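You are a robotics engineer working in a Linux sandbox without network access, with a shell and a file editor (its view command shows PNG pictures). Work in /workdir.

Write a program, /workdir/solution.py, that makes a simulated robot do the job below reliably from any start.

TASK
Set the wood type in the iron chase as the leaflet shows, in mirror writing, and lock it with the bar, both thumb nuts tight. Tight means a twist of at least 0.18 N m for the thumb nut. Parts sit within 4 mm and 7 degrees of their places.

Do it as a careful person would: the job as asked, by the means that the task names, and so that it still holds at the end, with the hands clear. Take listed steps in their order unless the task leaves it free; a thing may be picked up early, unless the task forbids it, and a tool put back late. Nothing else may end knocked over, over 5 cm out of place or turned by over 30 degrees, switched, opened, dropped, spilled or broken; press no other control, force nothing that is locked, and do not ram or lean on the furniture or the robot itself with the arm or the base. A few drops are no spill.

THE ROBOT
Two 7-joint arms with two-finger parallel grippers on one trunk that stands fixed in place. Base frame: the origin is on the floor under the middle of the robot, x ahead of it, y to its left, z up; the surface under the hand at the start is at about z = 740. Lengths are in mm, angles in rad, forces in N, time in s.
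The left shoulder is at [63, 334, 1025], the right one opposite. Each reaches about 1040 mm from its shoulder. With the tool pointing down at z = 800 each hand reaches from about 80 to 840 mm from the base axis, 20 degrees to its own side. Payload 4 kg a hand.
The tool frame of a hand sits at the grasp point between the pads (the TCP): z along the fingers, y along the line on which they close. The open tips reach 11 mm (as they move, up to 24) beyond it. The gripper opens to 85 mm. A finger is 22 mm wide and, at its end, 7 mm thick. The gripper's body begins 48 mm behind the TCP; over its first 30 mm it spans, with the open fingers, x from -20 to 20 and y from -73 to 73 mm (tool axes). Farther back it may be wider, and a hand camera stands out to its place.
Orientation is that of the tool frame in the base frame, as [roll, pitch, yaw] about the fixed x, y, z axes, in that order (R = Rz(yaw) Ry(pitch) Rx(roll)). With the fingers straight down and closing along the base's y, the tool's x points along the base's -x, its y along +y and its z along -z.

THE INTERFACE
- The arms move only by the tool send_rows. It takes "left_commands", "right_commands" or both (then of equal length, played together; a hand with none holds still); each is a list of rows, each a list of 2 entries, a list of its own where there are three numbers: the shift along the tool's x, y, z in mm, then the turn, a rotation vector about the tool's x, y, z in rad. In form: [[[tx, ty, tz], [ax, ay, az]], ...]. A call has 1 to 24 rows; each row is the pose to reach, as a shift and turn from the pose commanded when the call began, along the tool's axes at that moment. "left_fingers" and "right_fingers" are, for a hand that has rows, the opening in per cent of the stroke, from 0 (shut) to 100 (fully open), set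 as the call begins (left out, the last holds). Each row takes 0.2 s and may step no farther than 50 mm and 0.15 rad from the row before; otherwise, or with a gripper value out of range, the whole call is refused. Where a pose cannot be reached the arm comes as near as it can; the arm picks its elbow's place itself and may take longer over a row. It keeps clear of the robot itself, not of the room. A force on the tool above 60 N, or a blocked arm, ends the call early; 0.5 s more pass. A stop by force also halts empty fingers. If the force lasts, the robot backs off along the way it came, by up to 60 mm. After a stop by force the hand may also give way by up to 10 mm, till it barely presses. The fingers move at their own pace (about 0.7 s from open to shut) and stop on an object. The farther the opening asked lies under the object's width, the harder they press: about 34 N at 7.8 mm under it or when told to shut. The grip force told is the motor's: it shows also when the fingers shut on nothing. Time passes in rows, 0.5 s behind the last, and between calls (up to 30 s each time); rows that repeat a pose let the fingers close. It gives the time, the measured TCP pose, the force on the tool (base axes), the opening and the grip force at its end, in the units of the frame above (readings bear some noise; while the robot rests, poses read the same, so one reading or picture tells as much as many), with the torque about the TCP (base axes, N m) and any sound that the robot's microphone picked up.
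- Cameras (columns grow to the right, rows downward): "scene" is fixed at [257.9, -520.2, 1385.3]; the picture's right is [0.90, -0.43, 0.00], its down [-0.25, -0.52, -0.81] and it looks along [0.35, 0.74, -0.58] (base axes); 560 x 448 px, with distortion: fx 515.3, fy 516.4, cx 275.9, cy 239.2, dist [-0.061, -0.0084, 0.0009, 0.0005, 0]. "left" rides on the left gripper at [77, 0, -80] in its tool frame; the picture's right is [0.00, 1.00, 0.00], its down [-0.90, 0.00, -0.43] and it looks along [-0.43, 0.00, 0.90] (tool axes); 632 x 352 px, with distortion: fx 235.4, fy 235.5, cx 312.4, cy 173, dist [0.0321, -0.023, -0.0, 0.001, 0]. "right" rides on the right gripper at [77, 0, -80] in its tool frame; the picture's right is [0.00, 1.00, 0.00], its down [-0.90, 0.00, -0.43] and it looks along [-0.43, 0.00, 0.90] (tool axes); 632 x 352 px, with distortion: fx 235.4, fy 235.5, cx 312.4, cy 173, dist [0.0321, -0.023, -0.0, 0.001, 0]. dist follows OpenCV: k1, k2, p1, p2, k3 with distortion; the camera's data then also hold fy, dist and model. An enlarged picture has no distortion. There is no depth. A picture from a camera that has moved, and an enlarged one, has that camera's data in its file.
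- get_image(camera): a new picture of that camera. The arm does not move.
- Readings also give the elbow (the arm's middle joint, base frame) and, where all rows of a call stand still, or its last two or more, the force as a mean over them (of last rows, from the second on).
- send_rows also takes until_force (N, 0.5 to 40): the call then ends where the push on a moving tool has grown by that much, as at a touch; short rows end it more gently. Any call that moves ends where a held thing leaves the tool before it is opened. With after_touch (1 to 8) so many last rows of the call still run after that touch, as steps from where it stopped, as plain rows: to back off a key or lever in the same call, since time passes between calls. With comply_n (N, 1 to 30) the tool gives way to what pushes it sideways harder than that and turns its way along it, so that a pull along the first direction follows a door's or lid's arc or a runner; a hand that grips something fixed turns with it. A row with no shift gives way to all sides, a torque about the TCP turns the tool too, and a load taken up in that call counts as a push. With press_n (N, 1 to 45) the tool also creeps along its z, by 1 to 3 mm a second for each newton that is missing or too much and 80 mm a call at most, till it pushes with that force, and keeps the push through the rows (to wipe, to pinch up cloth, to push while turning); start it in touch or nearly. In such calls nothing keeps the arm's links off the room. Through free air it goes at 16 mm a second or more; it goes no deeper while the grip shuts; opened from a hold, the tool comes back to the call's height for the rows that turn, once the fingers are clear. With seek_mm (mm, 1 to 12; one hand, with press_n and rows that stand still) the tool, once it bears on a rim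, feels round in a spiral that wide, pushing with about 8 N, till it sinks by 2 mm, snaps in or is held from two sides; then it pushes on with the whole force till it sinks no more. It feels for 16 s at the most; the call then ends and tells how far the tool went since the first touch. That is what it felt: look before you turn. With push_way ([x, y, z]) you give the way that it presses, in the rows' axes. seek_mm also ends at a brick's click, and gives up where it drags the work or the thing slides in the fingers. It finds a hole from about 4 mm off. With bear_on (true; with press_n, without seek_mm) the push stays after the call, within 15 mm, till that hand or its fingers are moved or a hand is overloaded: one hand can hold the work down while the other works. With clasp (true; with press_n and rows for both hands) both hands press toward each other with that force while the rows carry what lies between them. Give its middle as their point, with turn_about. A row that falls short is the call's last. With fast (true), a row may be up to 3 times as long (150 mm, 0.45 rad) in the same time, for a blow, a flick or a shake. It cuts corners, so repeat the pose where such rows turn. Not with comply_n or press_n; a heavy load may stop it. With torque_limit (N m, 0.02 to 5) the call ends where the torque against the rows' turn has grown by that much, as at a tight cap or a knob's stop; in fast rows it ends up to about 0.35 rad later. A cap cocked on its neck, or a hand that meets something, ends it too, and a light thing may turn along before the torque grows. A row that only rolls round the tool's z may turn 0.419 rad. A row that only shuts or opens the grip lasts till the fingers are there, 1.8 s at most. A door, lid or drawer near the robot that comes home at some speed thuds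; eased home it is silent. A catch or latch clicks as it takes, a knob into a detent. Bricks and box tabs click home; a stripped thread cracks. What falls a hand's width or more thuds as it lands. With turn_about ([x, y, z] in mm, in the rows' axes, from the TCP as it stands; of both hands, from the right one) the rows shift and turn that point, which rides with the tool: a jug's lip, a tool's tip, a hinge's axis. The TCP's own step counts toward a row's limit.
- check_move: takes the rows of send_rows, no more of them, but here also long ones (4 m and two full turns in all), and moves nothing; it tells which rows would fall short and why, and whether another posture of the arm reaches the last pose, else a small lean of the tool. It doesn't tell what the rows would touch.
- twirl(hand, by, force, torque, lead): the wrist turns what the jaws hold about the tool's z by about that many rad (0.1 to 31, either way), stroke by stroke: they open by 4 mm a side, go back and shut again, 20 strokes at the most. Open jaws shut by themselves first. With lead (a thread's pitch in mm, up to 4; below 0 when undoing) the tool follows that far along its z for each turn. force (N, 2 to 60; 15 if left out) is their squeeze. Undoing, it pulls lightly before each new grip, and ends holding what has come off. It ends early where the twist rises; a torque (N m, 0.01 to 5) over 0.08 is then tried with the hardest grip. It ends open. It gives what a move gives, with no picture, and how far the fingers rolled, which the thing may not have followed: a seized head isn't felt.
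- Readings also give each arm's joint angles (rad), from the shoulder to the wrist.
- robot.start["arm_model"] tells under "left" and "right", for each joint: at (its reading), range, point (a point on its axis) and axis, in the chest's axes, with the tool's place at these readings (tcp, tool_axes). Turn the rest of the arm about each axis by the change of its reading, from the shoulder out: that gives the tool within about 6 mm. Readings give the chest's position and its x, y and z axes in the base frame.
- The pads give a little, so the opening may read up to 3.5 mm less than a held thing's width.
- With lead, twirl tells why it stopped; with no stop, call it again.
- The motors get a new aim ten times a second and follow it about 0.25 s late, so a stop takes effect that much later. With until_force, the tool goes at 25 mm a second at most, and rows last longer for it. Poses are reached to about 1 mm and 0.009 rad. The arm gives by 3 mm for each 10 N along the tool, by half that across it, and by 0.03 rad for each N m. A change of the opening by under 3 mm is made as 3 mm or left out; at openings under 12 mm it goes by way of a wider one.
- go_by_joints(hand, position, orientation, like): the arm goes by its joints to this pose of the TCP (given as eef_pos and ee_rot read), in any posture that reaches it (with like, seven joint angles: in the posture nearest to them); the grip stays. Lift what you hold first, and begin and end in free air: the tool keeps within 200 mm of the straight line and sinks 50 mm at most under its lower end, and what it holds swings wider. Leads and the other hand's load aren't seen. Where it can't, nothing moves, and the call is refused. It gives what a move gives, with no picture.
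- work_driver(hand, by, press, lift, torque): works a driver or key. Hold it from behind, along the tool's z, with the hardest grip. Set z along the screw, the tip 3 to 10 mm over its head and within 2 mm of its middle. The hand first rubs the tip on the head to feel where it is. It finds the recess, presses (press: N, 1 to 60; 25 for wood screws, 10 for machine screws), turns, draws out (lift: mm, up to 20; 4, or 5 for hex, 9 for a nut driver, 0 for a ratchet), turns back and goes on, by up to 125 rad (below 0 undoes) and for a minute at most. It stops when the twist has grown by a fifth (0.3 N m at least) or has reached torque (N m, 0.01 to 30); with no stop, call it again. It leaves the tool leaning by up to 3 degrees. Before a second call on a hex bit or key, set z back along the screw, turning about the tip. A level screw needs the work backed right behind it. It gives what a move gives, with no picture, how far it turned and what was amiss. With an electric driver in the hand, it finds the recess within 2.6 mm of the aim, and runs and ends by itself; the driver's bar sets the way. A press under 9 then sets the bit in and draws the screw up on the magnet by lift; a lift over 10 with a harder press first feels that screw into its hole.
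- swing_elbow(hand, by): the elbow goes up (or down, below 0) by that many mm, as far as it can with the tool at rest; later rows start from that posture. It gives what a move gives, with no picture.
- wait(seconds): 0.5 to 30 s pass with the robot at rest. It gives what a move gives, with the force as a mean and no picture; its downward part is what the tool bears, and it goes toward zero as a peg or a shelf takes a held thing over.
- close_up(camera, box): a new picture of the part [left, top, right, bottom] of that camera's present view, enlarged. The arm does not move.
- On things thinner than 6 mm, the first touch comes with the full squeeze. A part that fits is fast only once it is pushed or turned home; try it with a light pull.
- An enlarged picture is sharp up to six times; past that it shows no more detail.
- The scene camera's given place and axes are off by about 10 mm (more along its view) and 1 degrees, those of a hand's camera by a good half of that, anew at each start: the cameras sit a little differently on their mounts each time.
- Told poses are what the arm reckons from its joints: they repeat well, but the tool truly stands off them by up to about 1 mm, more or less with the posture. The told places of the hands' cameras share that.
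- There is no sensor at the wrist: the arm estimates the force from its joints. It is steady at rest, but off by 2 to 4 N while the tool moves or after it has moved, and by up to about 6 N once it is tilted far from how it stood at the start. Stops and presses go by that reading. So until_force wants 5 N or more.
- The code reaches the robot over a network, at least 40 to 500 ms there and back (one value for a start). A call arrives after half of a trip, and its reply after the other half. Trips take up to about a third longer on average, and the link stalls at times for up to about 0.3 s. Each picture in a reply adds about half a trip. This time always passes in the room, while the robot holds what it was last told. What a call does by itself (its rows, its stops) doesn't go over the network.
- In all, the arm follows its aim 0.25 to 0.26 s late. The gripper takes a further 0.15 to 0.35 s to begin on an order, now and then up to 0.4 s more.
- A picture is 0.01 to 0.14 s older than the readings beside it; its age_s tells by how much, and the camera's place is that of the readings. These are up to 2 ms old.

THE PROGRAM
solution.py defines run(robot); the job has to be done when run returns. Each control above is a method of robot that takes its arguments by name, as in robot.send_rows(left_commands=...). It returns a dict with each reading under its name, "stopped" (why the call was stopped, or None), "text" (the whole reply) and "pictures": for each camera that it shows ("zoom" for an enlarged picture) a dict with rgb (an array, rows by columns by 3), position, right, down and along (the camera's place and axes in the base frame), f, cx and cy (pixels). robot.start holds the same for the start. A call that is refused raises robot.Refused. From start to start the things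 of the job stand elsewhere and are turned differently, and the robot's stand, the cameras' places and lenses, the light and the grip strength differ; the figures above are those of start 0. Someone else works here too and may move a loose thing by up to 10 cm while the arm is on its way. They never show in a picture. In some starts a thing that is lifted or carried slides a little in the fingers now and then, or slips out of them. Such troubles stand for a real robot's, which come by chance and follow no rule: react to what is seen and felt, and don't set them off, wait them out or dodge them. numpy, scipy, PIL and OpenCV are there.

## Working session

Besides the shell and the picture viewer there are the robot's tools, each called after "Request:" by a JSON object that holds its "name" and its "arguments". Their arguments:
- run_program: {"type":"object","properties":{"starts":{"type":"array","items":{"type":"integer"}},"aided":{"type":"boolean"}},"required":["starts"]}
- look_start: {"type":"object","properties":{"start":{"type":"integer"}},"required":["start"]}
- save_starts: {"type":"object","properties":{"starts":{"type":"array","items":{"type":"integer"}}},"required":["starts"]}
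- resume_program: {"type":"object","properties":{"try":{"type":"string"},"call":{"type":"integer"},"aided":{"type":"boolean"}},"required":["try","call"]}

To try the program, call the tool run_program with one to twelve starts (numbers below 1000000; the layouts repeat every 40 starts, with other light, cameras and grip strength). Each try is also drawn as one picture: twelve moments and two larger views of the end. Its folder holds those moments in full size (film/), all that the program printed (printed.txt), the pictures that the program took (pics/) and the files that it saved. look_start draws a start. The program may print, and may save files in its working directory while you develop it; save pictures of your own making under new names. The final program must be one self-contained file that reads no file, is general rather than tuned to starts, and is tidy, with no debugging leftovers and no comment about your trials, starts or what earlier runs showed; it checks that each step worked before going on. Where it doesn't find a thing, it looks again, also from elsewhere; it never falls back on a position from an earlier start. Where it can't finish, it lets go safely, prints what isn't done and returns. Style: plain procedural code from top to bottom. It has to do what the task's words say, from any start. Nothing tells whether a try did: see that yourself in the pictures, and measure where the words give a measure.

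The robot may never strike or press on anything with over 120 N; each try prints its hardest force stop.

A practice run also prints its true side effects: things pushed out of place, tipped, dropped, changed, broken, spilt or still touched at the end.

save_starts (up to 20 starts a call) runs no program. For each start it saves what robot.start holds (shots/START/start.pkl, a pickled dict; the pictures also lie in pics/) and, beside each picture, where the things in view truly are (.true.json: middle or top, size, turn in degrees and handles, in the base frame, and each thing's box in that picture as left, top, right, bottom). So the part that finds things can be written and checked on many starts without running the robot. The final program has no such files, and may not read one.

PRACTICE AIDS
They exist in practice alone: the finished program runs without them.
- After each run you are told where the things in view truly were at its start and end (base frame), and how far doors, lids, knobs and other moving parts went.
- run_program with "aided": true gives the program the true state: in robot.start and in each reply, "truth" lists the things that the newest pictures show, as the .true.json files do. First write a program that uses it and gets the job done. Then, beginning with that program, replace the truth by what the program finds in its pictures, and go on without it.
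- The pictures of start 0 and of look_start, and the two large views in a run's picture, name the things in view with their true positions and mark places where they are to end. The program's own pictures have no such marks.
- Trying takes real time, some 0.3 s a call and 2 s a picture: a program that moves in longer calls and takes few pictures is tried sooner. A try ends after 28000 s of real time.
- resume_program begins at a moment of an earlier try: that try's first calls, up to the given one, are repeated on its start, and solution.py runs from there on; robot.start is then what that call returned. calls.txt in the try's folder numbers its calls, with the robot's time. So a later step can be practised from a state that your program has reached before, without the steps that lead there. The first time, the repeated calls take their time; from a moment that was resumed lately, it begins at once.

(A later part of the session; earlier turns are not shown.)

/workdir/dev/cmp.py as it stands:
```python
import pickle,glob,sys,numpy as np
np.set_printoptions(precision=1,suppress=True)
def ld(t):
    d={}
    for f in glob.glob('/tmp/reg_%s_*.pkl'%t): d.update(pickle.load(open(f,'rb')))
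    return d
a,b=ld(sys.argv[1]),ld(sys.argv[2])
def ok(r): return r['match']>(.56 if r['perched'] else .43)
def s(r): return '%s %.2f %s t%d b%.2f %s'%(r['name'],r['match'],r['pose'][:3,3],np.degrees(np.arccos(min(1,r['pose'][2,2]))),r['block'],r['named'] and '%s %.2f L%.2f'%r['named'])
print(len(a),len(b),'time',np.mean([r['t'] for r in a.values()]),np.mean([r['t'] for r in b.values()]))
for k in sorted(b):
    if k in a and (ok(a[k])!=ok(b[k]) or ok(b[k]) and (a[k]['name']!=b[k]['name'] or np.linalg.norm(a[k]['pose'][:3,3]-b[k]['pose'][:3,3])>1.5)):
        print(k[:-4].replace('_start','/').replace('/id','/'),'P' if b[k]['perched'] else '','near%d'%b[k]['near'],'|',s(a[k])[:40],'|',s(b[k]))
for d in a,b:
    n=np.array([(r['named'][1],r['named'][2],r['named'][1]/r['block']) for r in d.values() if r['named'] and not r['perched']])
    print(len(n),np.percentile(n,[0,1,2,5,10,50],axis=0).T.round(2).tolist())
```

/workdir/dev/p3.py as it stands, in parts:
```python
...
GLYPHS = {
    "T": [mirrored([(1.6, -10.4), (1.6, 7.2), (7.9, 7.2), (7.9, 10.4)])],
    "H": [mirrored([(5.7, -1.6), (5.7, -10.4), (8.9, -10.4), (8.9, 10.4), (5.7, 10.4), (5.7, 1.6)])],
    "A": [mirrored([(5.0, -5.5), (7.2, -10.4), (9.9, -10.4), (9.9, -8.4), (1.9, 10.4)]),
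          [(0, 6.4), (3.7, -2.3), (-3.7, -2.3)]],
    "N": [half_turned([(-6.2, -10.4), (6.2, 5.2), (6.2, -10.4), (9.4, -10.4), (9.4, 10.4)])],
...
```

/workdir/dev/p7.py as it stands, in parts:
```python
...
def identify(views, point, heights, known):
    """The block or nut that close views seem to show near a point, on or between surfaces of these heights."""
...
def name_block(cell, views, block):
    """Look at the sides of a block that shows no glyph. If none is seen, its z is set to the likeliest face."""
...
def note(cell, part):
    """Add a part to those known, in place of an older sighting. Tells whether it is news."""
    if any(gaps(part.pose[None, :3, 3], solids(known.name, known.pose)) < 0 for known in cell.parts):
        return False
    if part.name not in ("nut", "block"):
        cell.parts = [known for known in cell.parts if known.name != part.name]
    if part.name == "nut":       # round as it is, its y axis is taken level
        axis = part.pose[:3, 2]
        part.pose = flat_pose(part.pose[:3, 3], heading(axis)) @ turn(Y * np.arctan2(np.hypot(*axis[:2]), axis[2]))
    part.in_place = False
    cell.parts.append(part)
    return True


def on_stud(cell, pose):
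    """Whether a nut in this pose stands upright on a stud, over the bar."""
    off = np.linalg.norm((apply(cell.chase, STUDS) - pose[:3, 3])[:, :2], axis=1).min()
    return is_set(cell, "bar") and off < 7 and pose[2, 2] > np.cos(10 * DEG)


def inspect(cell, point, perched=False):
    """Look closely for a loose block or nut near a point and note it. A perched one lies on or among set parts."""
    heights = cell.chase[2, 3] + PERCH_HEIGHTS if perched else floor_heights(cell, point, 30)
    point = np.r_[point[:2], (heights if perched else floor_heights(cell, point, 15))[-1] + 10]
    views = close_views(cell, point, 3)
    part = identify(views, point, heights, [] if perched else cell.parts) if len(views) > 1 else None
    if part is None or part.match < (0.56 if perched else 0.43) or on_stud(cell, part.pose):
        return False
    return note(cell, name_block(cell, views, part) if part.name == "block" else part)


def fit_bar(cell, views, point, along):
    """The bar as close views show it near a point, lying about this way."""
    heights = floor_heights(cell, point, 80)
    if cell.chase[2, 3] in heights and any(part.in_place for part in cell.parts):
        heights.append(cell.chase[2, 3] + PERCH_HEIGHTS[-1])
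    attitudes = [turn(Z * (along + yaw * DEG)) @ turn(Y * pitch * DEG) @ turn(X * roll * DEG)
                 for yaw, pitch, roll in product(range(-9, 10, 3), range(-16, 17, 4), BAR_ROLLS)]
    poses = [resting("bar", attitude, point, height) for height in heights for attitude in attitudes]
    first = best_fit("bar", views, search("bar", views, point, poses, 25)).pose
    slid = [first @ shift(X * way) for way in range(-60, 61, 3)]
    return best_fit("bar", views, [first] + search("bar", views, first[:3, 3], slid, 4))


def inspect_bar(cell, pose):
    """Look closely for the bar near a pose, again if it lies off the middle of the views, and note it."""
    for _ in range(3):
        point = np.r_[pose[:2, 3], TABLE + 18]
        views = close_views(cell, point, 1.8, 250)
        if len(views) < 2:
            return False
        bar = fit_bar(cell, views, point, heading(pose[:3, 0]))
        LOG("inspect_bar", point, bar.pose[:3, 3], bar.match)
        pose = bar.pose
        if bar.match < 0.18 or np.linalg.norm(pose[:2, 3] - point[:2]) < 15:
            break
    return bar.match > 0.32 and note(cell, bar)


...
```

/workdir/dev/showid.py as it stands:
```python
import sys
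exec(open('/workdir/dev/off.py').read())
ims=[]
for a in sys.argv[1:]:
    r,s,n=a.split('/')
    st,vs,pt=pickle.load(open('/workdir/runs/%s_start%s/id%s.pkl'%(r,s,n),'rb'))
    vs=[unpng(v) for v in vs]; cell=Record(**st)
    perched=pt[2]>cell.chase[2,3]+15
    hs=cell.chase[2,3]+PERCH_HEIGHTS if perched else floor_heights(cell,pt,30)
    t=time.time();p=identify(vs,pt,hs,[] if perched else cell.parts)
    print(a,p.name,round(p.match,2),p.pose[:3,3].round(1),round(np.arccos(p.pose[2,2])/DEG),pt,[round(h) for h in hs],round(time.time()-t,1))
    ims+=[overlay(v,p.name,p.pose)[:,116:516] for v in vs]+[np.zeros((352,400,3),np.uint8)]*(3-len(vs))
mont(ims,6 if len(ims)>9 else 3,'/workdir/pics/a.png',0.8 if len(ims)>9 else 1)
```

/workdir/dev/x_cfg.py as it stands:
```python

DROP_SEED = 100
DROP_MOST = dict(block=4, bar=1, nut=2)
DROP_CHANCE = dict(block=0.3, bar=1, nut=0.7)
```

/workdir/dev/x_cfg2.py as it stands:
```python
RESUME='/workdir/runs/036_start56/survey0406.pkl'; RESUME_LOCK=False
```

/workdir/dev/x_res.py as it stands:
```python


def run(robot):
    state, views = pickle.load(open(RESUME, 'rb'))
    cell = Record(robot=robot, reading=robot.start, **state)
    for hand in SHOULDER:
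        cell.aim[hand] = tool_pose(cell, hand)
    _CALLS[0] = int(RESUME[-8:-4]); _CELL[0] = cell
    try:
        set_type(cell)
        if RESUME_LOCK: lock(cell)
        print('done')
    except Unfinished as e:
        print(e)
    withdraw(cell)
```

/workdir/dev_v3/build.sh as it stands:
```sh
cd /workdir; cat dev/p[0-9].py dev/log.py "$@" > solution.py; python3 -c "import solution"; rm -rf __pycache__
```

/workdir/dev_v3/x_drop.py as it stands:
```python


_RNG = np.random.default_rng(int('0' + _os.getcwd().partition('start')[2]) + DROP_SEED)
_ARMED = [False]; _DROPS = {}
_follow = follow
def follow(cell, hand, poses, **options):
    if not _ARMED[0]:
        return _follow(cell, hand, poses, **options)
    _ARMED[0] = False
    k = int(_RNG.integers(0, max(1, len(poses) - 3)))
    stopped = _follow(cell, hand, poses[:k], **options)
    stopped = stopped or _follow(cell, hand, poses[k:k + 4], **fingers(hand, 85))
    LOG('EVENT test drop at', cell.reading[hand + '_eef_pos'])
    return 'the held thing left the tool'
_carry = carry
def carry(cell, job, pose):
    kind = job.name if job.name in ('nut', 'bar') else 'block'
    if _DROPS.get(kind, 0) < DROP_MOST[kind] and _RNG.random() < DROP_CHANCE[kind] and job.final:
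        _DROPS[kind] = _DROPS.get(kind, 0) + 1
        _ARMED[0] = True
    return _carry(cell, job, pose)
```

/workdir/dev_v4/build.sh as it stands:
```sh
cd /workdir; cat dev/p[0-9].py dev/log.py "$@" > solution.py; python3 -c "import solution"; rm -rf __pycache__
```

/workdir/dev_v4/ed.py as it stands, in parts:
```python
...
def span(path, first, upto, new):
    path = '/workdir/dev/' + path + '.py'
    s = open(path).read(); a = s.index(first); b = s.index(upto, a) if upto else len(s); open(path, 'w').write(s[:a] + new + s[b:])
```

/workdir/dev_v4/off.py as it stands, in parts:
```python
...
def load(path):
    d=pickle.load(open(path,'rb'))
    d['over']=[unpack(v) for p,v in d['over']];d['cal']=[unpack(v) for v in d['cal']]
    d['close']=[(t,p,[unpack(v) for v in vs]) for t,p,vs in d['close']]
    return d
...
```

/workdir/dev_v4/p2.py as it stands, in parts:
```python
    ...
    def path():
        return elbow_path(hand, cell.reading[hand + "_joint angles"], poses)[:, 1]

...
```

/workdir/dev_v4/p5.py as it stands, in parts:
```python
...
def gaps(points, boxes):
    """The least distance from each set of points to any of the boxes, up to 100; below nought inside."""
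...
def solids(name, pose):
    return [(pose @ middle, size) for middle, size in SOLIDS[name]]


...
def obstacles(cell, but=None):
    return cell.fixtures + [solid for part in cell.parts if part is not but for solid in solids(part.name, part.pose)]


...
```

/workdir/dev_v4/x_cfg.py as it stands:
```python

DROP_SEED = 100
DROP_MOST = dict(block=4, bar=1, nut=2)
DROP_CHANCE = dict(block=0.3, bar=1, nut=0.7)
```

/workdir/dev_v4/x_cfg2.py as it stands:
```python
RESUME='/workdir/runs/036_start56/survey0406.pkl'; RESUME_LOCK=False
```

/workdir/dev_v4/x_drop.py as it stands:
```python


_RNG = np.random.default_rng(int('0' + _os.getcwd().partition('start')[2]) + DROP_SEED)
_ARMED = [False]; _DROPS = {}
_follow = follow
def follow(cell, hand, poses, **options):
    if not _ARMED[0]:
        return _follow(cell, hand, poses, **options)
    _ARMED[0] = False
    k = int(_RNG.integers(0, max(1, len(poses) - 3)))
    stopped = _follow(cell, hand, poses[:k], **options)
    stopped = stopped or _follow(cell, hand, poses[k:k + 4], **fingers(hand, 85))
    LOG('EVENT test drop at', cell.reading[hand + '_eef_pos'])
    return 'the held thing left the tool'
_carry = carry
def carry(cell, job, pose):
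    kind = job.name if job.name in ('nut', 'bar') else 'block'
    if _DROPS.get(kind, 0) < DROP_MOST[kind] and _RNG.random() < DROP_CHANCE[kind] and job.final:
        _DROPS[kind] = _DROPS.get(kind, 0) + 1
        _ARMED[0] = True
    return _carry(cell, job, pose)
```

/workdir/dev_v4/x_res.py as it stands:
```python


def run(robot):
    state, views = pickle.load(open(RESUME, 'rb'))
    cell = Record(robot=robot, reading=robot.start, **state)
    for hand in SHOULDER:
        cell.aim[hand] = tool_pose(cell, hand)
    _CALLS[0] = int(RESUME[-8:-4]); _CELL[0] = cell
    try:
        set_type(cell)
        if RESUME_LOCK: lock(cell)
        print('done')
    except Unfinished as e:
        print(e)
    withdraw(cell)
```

```bash
cd /workdir; sed -i "s/^def ok(r): .*/def ok(r): return r['match']>(.56 if r['perched'] else .43) and not r.get('inside',r['near']<9)/" dev/cmp.py; python3 dev/cmp.py old n2; cat >> /tmp/c.py <<'E'
import pickle,glob,numpy as np
np.set_printoptions(precision=0,suppress=True)
d={}
for f in glob.glob('/tmp/reg_n2_*.pkl'): d.update(pickle.load(open(f,'rb')))
for P in (0,1):
  print('perched',P,np.histogram([r['match'] for r in d.values() if r['perched']==P and not r['inside']],np.arange(0,1.01,.05))[0])
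for k in sorted(d):
    r=d[k]
    if not r['inside'] and (.38 if not r['perched'] else .48)<r['match']<.6: print(k[:-4].replace('_start','/').replace('/id','/'),'P'*int(r['perched']),r['name'],round(r['match'],2),r['pose'][:3,3],int(r['near']),end=' ; ')
E
python3 /tmp/c.py
```

```text
751 751 time 1.4947026457882824 2.999024501541943
034/46/0088  near114 | H 0.62 [ 640.  -110.   760.2] t0 b0.66 H | H 0.73 [ 639.4 -110.9  761.9] t0 b0.72 H 0.73 L0.98
036/46/0847 P near27 | block 0.41 [659.8  72.4 797. ] t32 b0.41 | nut 0.69 [643.5 113.3 795.9] t47 b0.50 None
036/46/0947 P near28 | block 0.40 [658.5  77.1 796.6] t117 b0.4 | nut 0.70 [643.4 112.8 796.1] t50 b0.47 None
036/49/0402  near116 | K 0.76 [514.1 226.4 760.7] t90 b0.65 K 0 | block 0.75 [514.1 226.2 760.7] t2 b0.75 None
036/56/0129  near91 | block 0.49 [446.  232.4 751.4] t89 b0.49 | block 0.72 [445.6 232.7 753.3] t90 b0.72 None
036/56/0442 P near28 | A 0.36 [659.3  43.9 786.3] t57 b0.39 A 0 | Y 0.78 [635.9  22.6 785.1] t57 b0.49 Y 0.78 L0.95
036/56/0499 P near28 | A 0.36 [659.3  44.1 786.3] t57 b0.38 A 0 | Y 0.77 [636.   22.7 785.3] t57 b0.51 Y 0.77 L0.94
036/56/0554 P near28 | block 0.42 [658.6  64.6 782.1] t28 b0.42 | Y 0.79 [635.9  22.7 785.3] t57 b0.62 Y 0.79 L0.95
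036/56/0560 P near28 | A 0.39 [659.5  44.1 786.5] t57 b0.42 A 0 | Y 0.78 [635.9  22.7 785.2] t57 b0.48 Y 0.78 L0.95
038/59/0546  near25 | block 0.42 [613.5  49.2 774.8] t36 b0.42 | block 0.62 [613.6  50.9 773.9] t36 b0.62 None
038/59/0644  near25 | block 0.42 [613.5  49.2 774.5] t35 b0.42 | block 0.59 [613.7  50.9 773.8] t92 b0.59 None
038/59/0762  near25 | block 0.40 [613.5  49.8 774.7] t36 b0.40 | block 0.60 [613.7  51.4 774. ] t37 b0.60 None
038/62/0474  near102 | T 0.44 [378.4 134.5 749.9] t90 b0.67 T 0 | block 0.69 [380.8 134.  750.4] t0 b0.69 None
038/64/0063  near272 | green leaf 0.37 [487.5 -83.9 763.8] t18  | green leaf 0.57 [491.3 -83.3 760.5] t0 b0.61 green leaf 0.57 L0.90
038/64/0069  near403 | N 0.49 [ 721.3 -109.6  761.7] t11 b0.51  | N 0.67 [ 723.4 -109.7  759.9] t0 b0.49 N 0.67 L0.96
038/64/0476  near99 | green leaf 0.38 [487.4 -83.7 764. ] t18  | green leaf 0.71 [490.9 -83.  760.4] t0 b0.70 green leaf 0.71 L0.90
038/67/0508  near125 | green leaf 0.52 [485.  176.8 762.9] t86  | green leaf 0.86 [483.7 176.4 762.2] t89 b0.74 green leaf 0.86 L0.70
422 [[0.21, 0.44, 0.52, 0.6, 0.64, 0.78], [0.71, 0.74, 0.76, 0.83, 0.91, 0.97], [0.66, 0.84, 0.94, 0.99, 1.04, 1.27]]
420 [[0.25, 0.53, 0.56, 0.65, 0.67, 0.81], [0.7, 0.74, 0.77, 0.83, 0.91, 0.97], [0.88, 0.91, 0.92, 0.95, 0.97, 1.05]]
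perched 0 [  2   1   1   1   0   3   8   7   3   1   6  16  30  75  89 131 135  93
  23   3]
perched 1 [ 0  0  0  0  0  3 10 16 31 23  9  1  0  2  0  4  0  0  0  0]
030/23/0111  block 0.41 [ 489. -180.  756.] 150 ; 030/23/0266  block 0.42 [ 489. -180.  755.] 98 ; 030/23/0316  K 0.57 [380. -29. 754.] 89 ; 030/23/0340  K 0.6 [379. -29. 751.] 89 ; 034/43/0646  block 0.4 [ 490. -149.  756.] 196 ; 034/46/0064  N 0.51 [ 750. -139.  760.] 321 ; 034/46/0135  U 0.55 [555. 295. 756.] 74 ; 034/46/0209  nut 0.4 [812. 219. 754.] 208 ; 034/46/0231  block 0.38 [788. 150. 754.] 197 ; 034/46/0510  green leaf 0.53 [515.  -0. 760.] 96 ; 034/48/0293  block 0.56 [447. 171. 753.] 113 ; 034/48/0353  block 0.6 [448.  57. 751.] 176 ; 034/48/0372  block 0.56 [447. 171. 753.] 114 ; 034/48/0624  block 0.56 [447. 171. 753.] 206 ; 036/46/0453  U 0.53 [380.  -1. 751.] 110 ; 036/46/0517  nut 0.55 [465. 102. 750.] 51 ; 036/46/0726  nut 0.6 [510. 102. 760.] 77 ; 036/46/0917 P block 0.48 [611.  87. 787.] 18 ; 036/49/0136  A 0.59 [788. 241. 755.] 88 ; 036/56/0424 P block 0.5 [658.  69. 793.] 24 ; 036/57/0282  block 0.57 [393. 241. 751.] 102 ; 036/57/0370  N 0.45 [393. 240. 752.] 100 ; 036/57/0596  green leaf 0.53 [440.  45. 751.] 99 ; 038/59/0502  block 0.57 [612.  50. 774.] 24 ; 038/59/0570 P block 0.49 [656. 109. 799.] 36 ; 038/59/0612 P block 0.49 [662.  66. 792.] 23 ; 038/59/0644  block 0.59 [614.  51. 774.] 25 ; 038/59/0676 P block 0.5 [617. 109. 801.] 57 ; 038/59/0688 P block 0.49 [612.  26. 792.] 23 ; 038/59/0724 P block 0.52 [660.  94. 791.] 22 ; 038/59/0762  block 0.6 [614.  51. 774.] 25 ; 038/59/0783 P block 0.48 [658.  46. 789.] 21 ; 038/59/0789 P block 0.53 [658.  66. 792.] 23 ; 038/60/0162  T 0.54 [380. 210. 751.] 98 ; 038/60/0597  block 0.6 [399. 154. 752.] 94 ; 038/61/0235  block 0.57 [411.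 181. 752.] 91 ; 038/62/0489  nut 0.38 [813. 233. 755.] 111 ; 038/62/0507 P block 0.52 [659.  64. 782.] 14 ; 038/62/0513 P block 0.55 [656. 109. 802.] 52 ; 038/62/0549 P block 0.52 [662.  44. 787.] 19 ; 038/62/0555 P block 0.48 [660.  67. 787.] 19 ; 038/62/0561 P block 0.52 [663. 109. 802.] 52 ; 038/64/0063  green leaf 0.57 [491. -83. 760.] 272 ; 038/64/0325 P block 0.5 [662. 118. 783.] 103 ; 038/64/0404 P block 0.5 [655. 114. 791.] 110 ; 038/64/0452 P block 0.52 [662. 123. 796.] 108 ; 038/64/0573 P block 0.53 [662. 108. 799.] 105 ; 
```

```bash
cd /workdir; export OMP_NUM_THREADS=1; cat > /tmp/e.py <<'E'
import sys; sys.path.insert(0,'/workdir/dev'); from ed import *
sub('p7','''    if any(gaps(part.pose[None, :3, 3], solids(known.name, known.pose)) < 0 for known in cell.parts):
''','''    if gaps(part.pose[None, :3, 3], obstacles(cell)) < -2.5:
''')
sub('p7','''Tells whether it is news."""''','''Tells whether it is news: not inside another thing."""''')
sub('p7','(0.56 if perched else 0.43)','(0.6 if perched else 0.44)')
E
python3 /tmp/e.py; python3 dev/showid.py 036/57/0370 034/46/0064 036/46/0453 036/57/0596 034/46/0510 038/60/0162
```

```text
036/57/0370 N 0.45 [392.7 239.9 751.5] 3 [395. 240. 750.] [740] 9.6
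034/46/0064 N 0.51 [ 750.3 -139.1  759.8] 0 [ 748. -150.  759.] [740, 749] 6.4
036/46/0453 U 0.53 [379.9  -1.1 751.4] 1 [380.   0. 750.] [740] 4.5
036/57/0596 green leaf 0.53 [439.6  45.2 751.2] 1 [440.  45. 750.] [740] 4.4
034/46/0510 green leaf 0.53 [515.1  -0.1 759.7] 0 [516.   0. 759.] [749] 4.5
038/60/0162 T 0.54 [379.6 209.9 751.3] 3 [380. 210. 750.] [740] 4.1
```

View /workdir/pics/a.png

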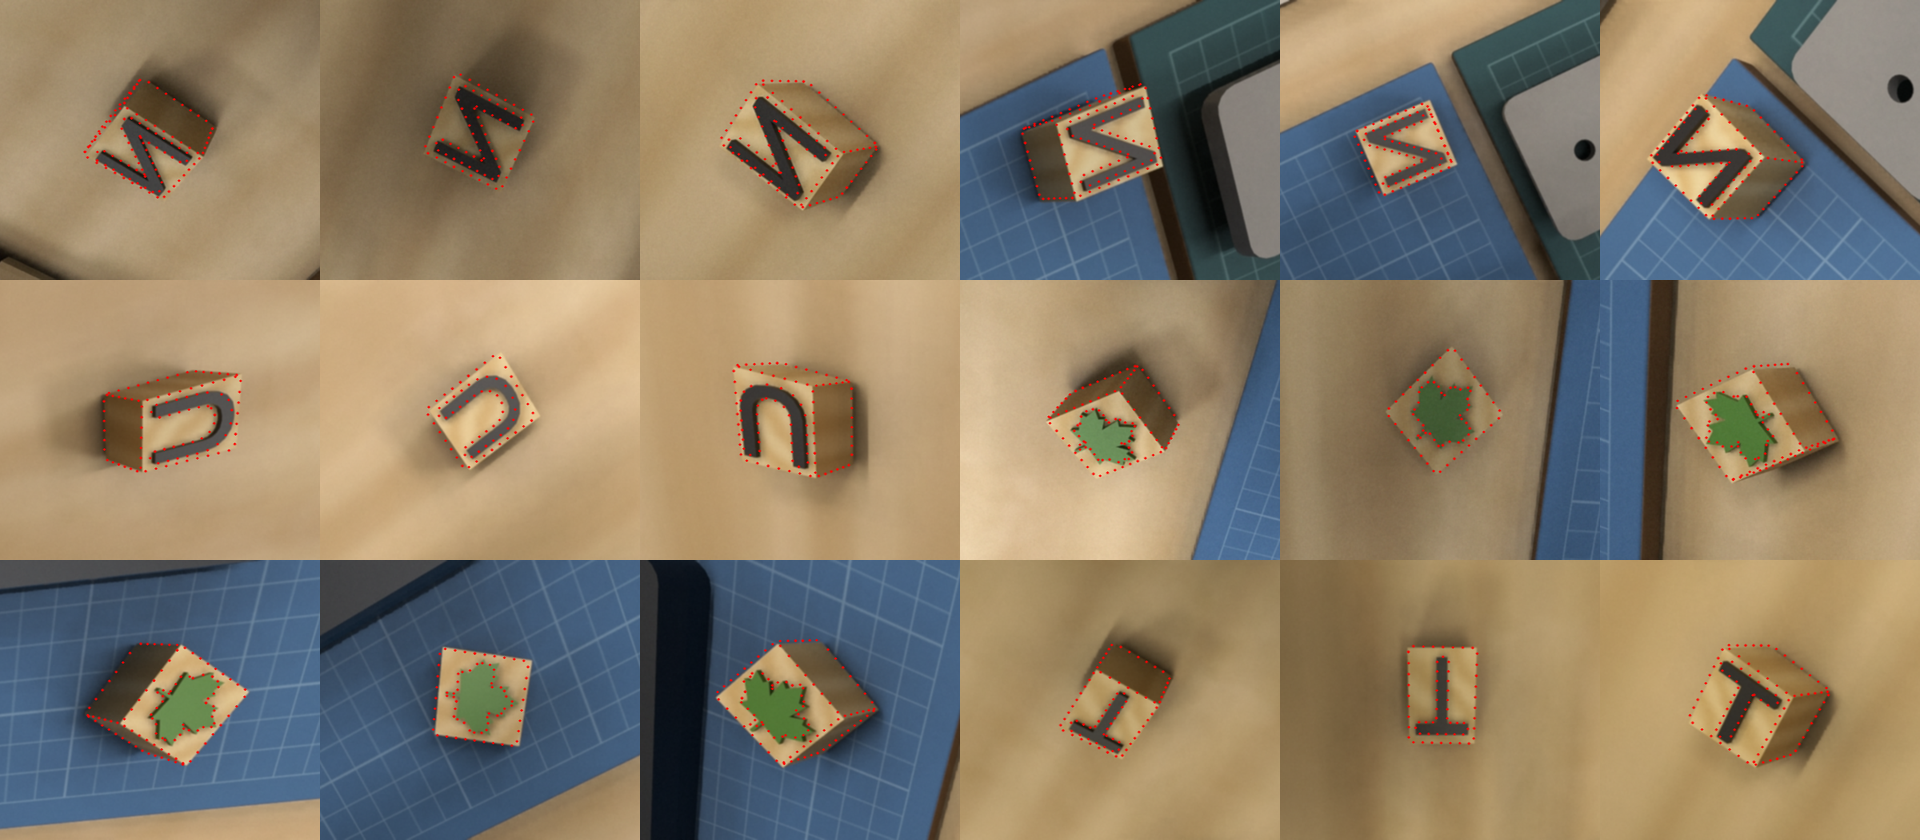

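```bash
cd /workdir; export OMP_NUM_THREADS=1; cat > /tmp/e.py <<'E'
import sys; sys.path.insert(0,'/workdir/dev'); from ed import *
span('p7','''    part = identify(views, point, heights, [] if perched''','def fit_bar(','''    if len(views) < 2:
        return False
    part = identify(views, point, heights, [] if perched else cell.parts)
    if part.match < (0.6 if perched else 0.36 if part.name in GLYPHS else 0.44) or on_stud(cell, part.pose):
        return False
    return note(cell, name_block(cell, views, part) if part.name == "block" else part)


''')
E
python3 /tmp/e.py; python3 - <<'E'
import pickle,glob,numpy as np
d={}
for f in glob.glob('/tmp/reg_n2_*.pkl'): d.update(pickle.load(open(f,'rb')))
print([(k,r['named']) for k,r in d.items() if r['named'] and r['named'][1]<.5 and not r['perched']])
E
echo "RESUME='/workdir/runs/038_start64/survey0231.pkl'; RESUME_LOCK=False" > dev/x_cfg2.py; sh dev/build.sh dev/x_cfg2.py dev/x_res.py
```

```text
[('034_start48/id0871.pkl', ('green leaf', 0.25410376097916865, 0.7066954374313354)), ('036_start57/id0370.pkl', ('N', 0.45254279403996295, 0.9535682201385498)), ('038_start62/id0123.pkl', ('green leaf', 0.2515032841041529, 0.7227076292037964))]
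```

Request:
{"name": "resume_program", "arguments": {"try": "038_start64", "call": 231}}

```text
start 64: the program ran to its end; ended at 940 s after 273 calls; force stops 0; side effects: none; picture: runs/039_start64/film.png
truly, at the start (base frame, mm): iron chase middle [635.0, 60.0, 763.0], turned -90.0 degrees; letter t block middle [437.0, -35.0, 752.0], turned 18.0 degrees; letter h block middle [590.0, -54.0, 761.0], turned -89.0 degrees; letter a block middle [568.0, 240.0, 761.0], turned 116.0 degrees; letter n block middle [723.0, -108.0, 761.0], turned -173.0 degrees; letter k block middle [776.0, 340.0, 752.0], turned -159.0 degrees; red leaf block middle [620.0, 385.0, 752.0], turned 20.0 degrees; letter y block middle [768.0, -80.0, 761.0], turned 52.0 degrees; letter o block middle [626.0, -102.0, 761.0], turned 124.0 degrees; letter u block middle [704.0, 220.0, 761.0], turned -120.0 degrees; green leaf block middle [491.0, -82.0, 761.0], turned 14.0 degrees; locking bar middle [447.0, 186.0, 759.0], turned 104.0 degrees; thumb nut middle [757.0, 91.0, 757.0], turned -97.0 degrees; thumb nut middle [431.0, 105.0, 748.0], turned -49.0 degrees; yellow leaf blotter middle [527.0, -263.0, 763.0], turned -90.0 degrees; blue project board middle [625.0, 60.0, 744.0], turned -90.0 degrees
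truly, at the end (base frame, mm): iron chase middle [635.0, 60.0, 763.0], turned -90.0 degrees; letter t block middle [659.0, 2.0, 769.0], turned -90.0 degrees; letter h block middle [659.0, 23.0, 769.0], turned -90.0 degrees; letter a block middle [659.0, 46.0, 769.0], turned -90.0 degrees; letter n block middle [659.0, 69.0, 769.0], turned -90.0 degrees; letter k block middle [660.0, 91.0, 769.0], turned -90.0 degrees; red leaf block middle [612.0, 3.0, 769.0], turned -90.0 degrees; letter y block middle [611.0, 26.0, 769.0], turned -90.0 degrees; letter o block middle [612.0, 47.0, 769.0], turned 90.0 degrees; letter u block middle [612.0, 68.0, 769.0], turned -90.0 degrees; green leaf block middle [612.0, 90.0, 769.0], turned -90.0 degrees; locking bar middle [447.0, 186.0, 759.0], turned 104.0 degrees; thumb nut middle [757.0, 91.0, 757.0], turned -97.0 degrees; thumb nut middle [431.0, 105.0, 748.0], turned -49.0 degrees; wing nut middle [530.0, -392.0, 758.0], turned 0.0 degrees; yellow leaf blotter middle [527.0, -263.0, 763.0], turned -90.0 degrees
done
```

```bash
cd /workdir; grep -E "grip|slide|lower|note|EVENT" runs/039_start64/log.txt | cut -c1-120 | head -50; echo "RESUME='/workdir/runs/038_start59/survey0496.pkl'; RESUME_LOCK=False" > dev/x_cfg2.py; sh dev/build.sh dev/x_cfg2.py dev/x_res.py
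```

```text
501 note ('H', array([591.2, -75. , 760.5]), 91, 0.6) True  
539 grip H [0.83 0.76 0.07] [0.04 0.88 0.02] m0.79 #1
556 note ('H', array([426. ,   0.5, 751.3]), 90, 0.68) True  
591 grip H [ 0.35  0.73 -0.53] [0.19 0.51 0.04] m0.94 #3
597 lower [-0.2   0.52 -0.6 ] [0.8, -1.3, 0.3] None  
599 slide [ 0.93 -0.12 -0.09] [1.4, 2.6, 0.9] None  
646 note ('A', array([621.7, 176.6, 760.4]), 1, 0.62) True  
667 grip A [-0.63  0.65 -0.01] [-0.05  0.22  0.23] m0.83 #8
673 lower [-0.48 -0.37  0.08] [-0.3, 1.2, 1.7] None  
675 slide [-0.41 -0.64  0.75] [-1.7, 5.7, 2.4] None  
701 grip N [2.18 0.15 1.27] [ 0.34 11.98 -0.25] m0.87 #12
707 lower [0.17 0.16 0.45] [2.5, -0.5, 1.4] None  
709 slide [-1.64  0.41  0.74] [3.0, 3.9, 0.5] None  
736 grip K [ 0.2   0.47 -0.21] [-0.01  0.13  0.14] m0.74 #16
742 lower [-0.22 -0.39 -0.03] [0.7, 0.8, 1.0] None  
744 slide [-0.06  0.07  0.35] [-1.5, 4.0, 0.7] None  
768 grip red leaf [-0.44  0.75 -0.04] [0.01 0.63 0.19] m0.83 #20
774 lower [ 0.24 -0.72  0.1 ] [1.4, -1.1, 1.2] None  
776 slide [-0.26  0.28  1.1 ] [0.4, 2.5, 1.8] None  
807 grip Y [ 1.29  0.13 -0.49] [ 0.44  1.17 -0.39] m0.79 #24
813 lower [0.15 0.17 1.29] [-0.8, -0.2, 2.6] None  
815 slide [ 1.13 -0.35  1.69] [-0.4, 2.7, 2.1] None  
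842 grip O [-1.18  0.67 -0.28] [ 0.2  -0.42 -0.12] m0.88 #28
848 lower [0.21 0.18 0.06] [-0.5, -1.0, 0.2] None  
850 slide [-1.08  0.02  0.75] [-1.5, 3.9, 1.4] None  
874 grip U [-0.12  0.46  0.43] [0.09 0.51 0.02] m0.89 #32
880 lower [-0.12 -0.37 -0.04] [0.0, -0.7, 0.1] None  
882 slide [-0.13  0.34  0.55] [-0.7, 3.6, 0.6] None  
920 grip green leaf [0.23 0.63 0.18] [0.01 1.39 0.13] m0.69 #36
926 lower [-0.32  0.06  0.06] [-0.7, -1.5, 0.8] None  
928 slide [ 0.34 -0.36  0.53] [-1.2, 2.6, 0.5] None  
```

Request:
{"name": "resume_program", "arguments": {"try": "038_start59", "call": 496}}

```text
start 59: the program ran to its end; ended at 1627 s after 320 calls; force stops 0; side effects: none; picture: runs/040_start59/film.png
truly, at the start (base frame, mm): iron chase middle [635.0, 60.0, 763.0], turned -90.0 degrees; letter t block middle [733.0, 265.0, 761.0], turned -91.0 degrees; letter h block middle [774.0, 56.0, 761.0], turned -161.0 degrees; letter a block middle [682.0, 324.0, 752.0], turned 159.0 degrees; letter n block middle [796.0, -22.0, 751.0], turned -124.0 degrees; letter k block middle [746.0, 352.0, 752.0], turned 51.0 degrees; red leaf block middle [585.0, 205.0, 761.0], turned -143.0 degrees; letter y block middle [402.0, 75.0, 752.0], turned -28.0 degrees; letter o block middle [541.0, -96.0, 761.0], turned -82.0 degrees; letter u block middle [714.0, 182.0, 761.0], turned 126.0 degrees; green leaf block middle [724.0, -100.0, 761.0], turned -13.0 degrees; locking bar middle [507.0, 60.0, 763.0], turned 0.0 degrees; thumb nut middle [586.0, 318.0, 748.0], turned 55.0 degrees; thumb nut middle [410.0, 152.0, 748.0], turned 4.0 degrees; yellow leaf blotter middle [527.0, -263.0, 763.0], turned -90.0 degrees; blue project board middle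 [625.0, 60.0, 744.0], turned -90.0 degrees
truly, at the end (base frame, mm): iron chase middle [635.0, 60.0, 763.0], turned -90.0 degrees; letter t block middle [660.0, 2.0, 769.0], turned -90.0 degrees; letter h block middle [660.0, 23.0, 769.0], turned 90.0 degrees; letter a block middle [660.0, 46.0, 769.0], turned -90.0 degrees; letter n block middle [659.0, 69.0, 769.0], turned 90.0 degrees; letter k block middle [660.0, 92.0, 769.0], turned -90.0 degrees; red leaf block middle [612.0, 3.0, 769.0], turned -90.0 degrees; letter y block middle [612.0, 26.0, 769.0], turned -90.0 degrees; letter o block middle [611.0, 47.0, 769.0], turned 90.0 degrees; letter u block middle [612.0, 68.0, 769.0], turned -90.0 degrees; green leaf block middle [612.0, 90.0, 769.0], turned -90.0 degrees; locking bar middle [507.0, 60.0, 763.0], turned 0.0 degrees; thumb nut middle [586.0, 318.0, 748.0], turned 55.0 degrees; thumb nut middle [410.0, 152.0, 748.0], turned 4.0 degrees; wing nut middle [530.0, -392.0, 758.0], turned 0.0 degrees; yellow leaf blotter middle [527.0, -263.0, 763.0], turned -90.0 degrees
done
```

```bash
cd /workdir; sed -i 's/DROP_SEED = 100/DROP_SEED = 200/' dev/x_cfg.py; sh dev/build.sh dev/x_cfg.py dev/x_drop.py
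```

```text
(no output)
```

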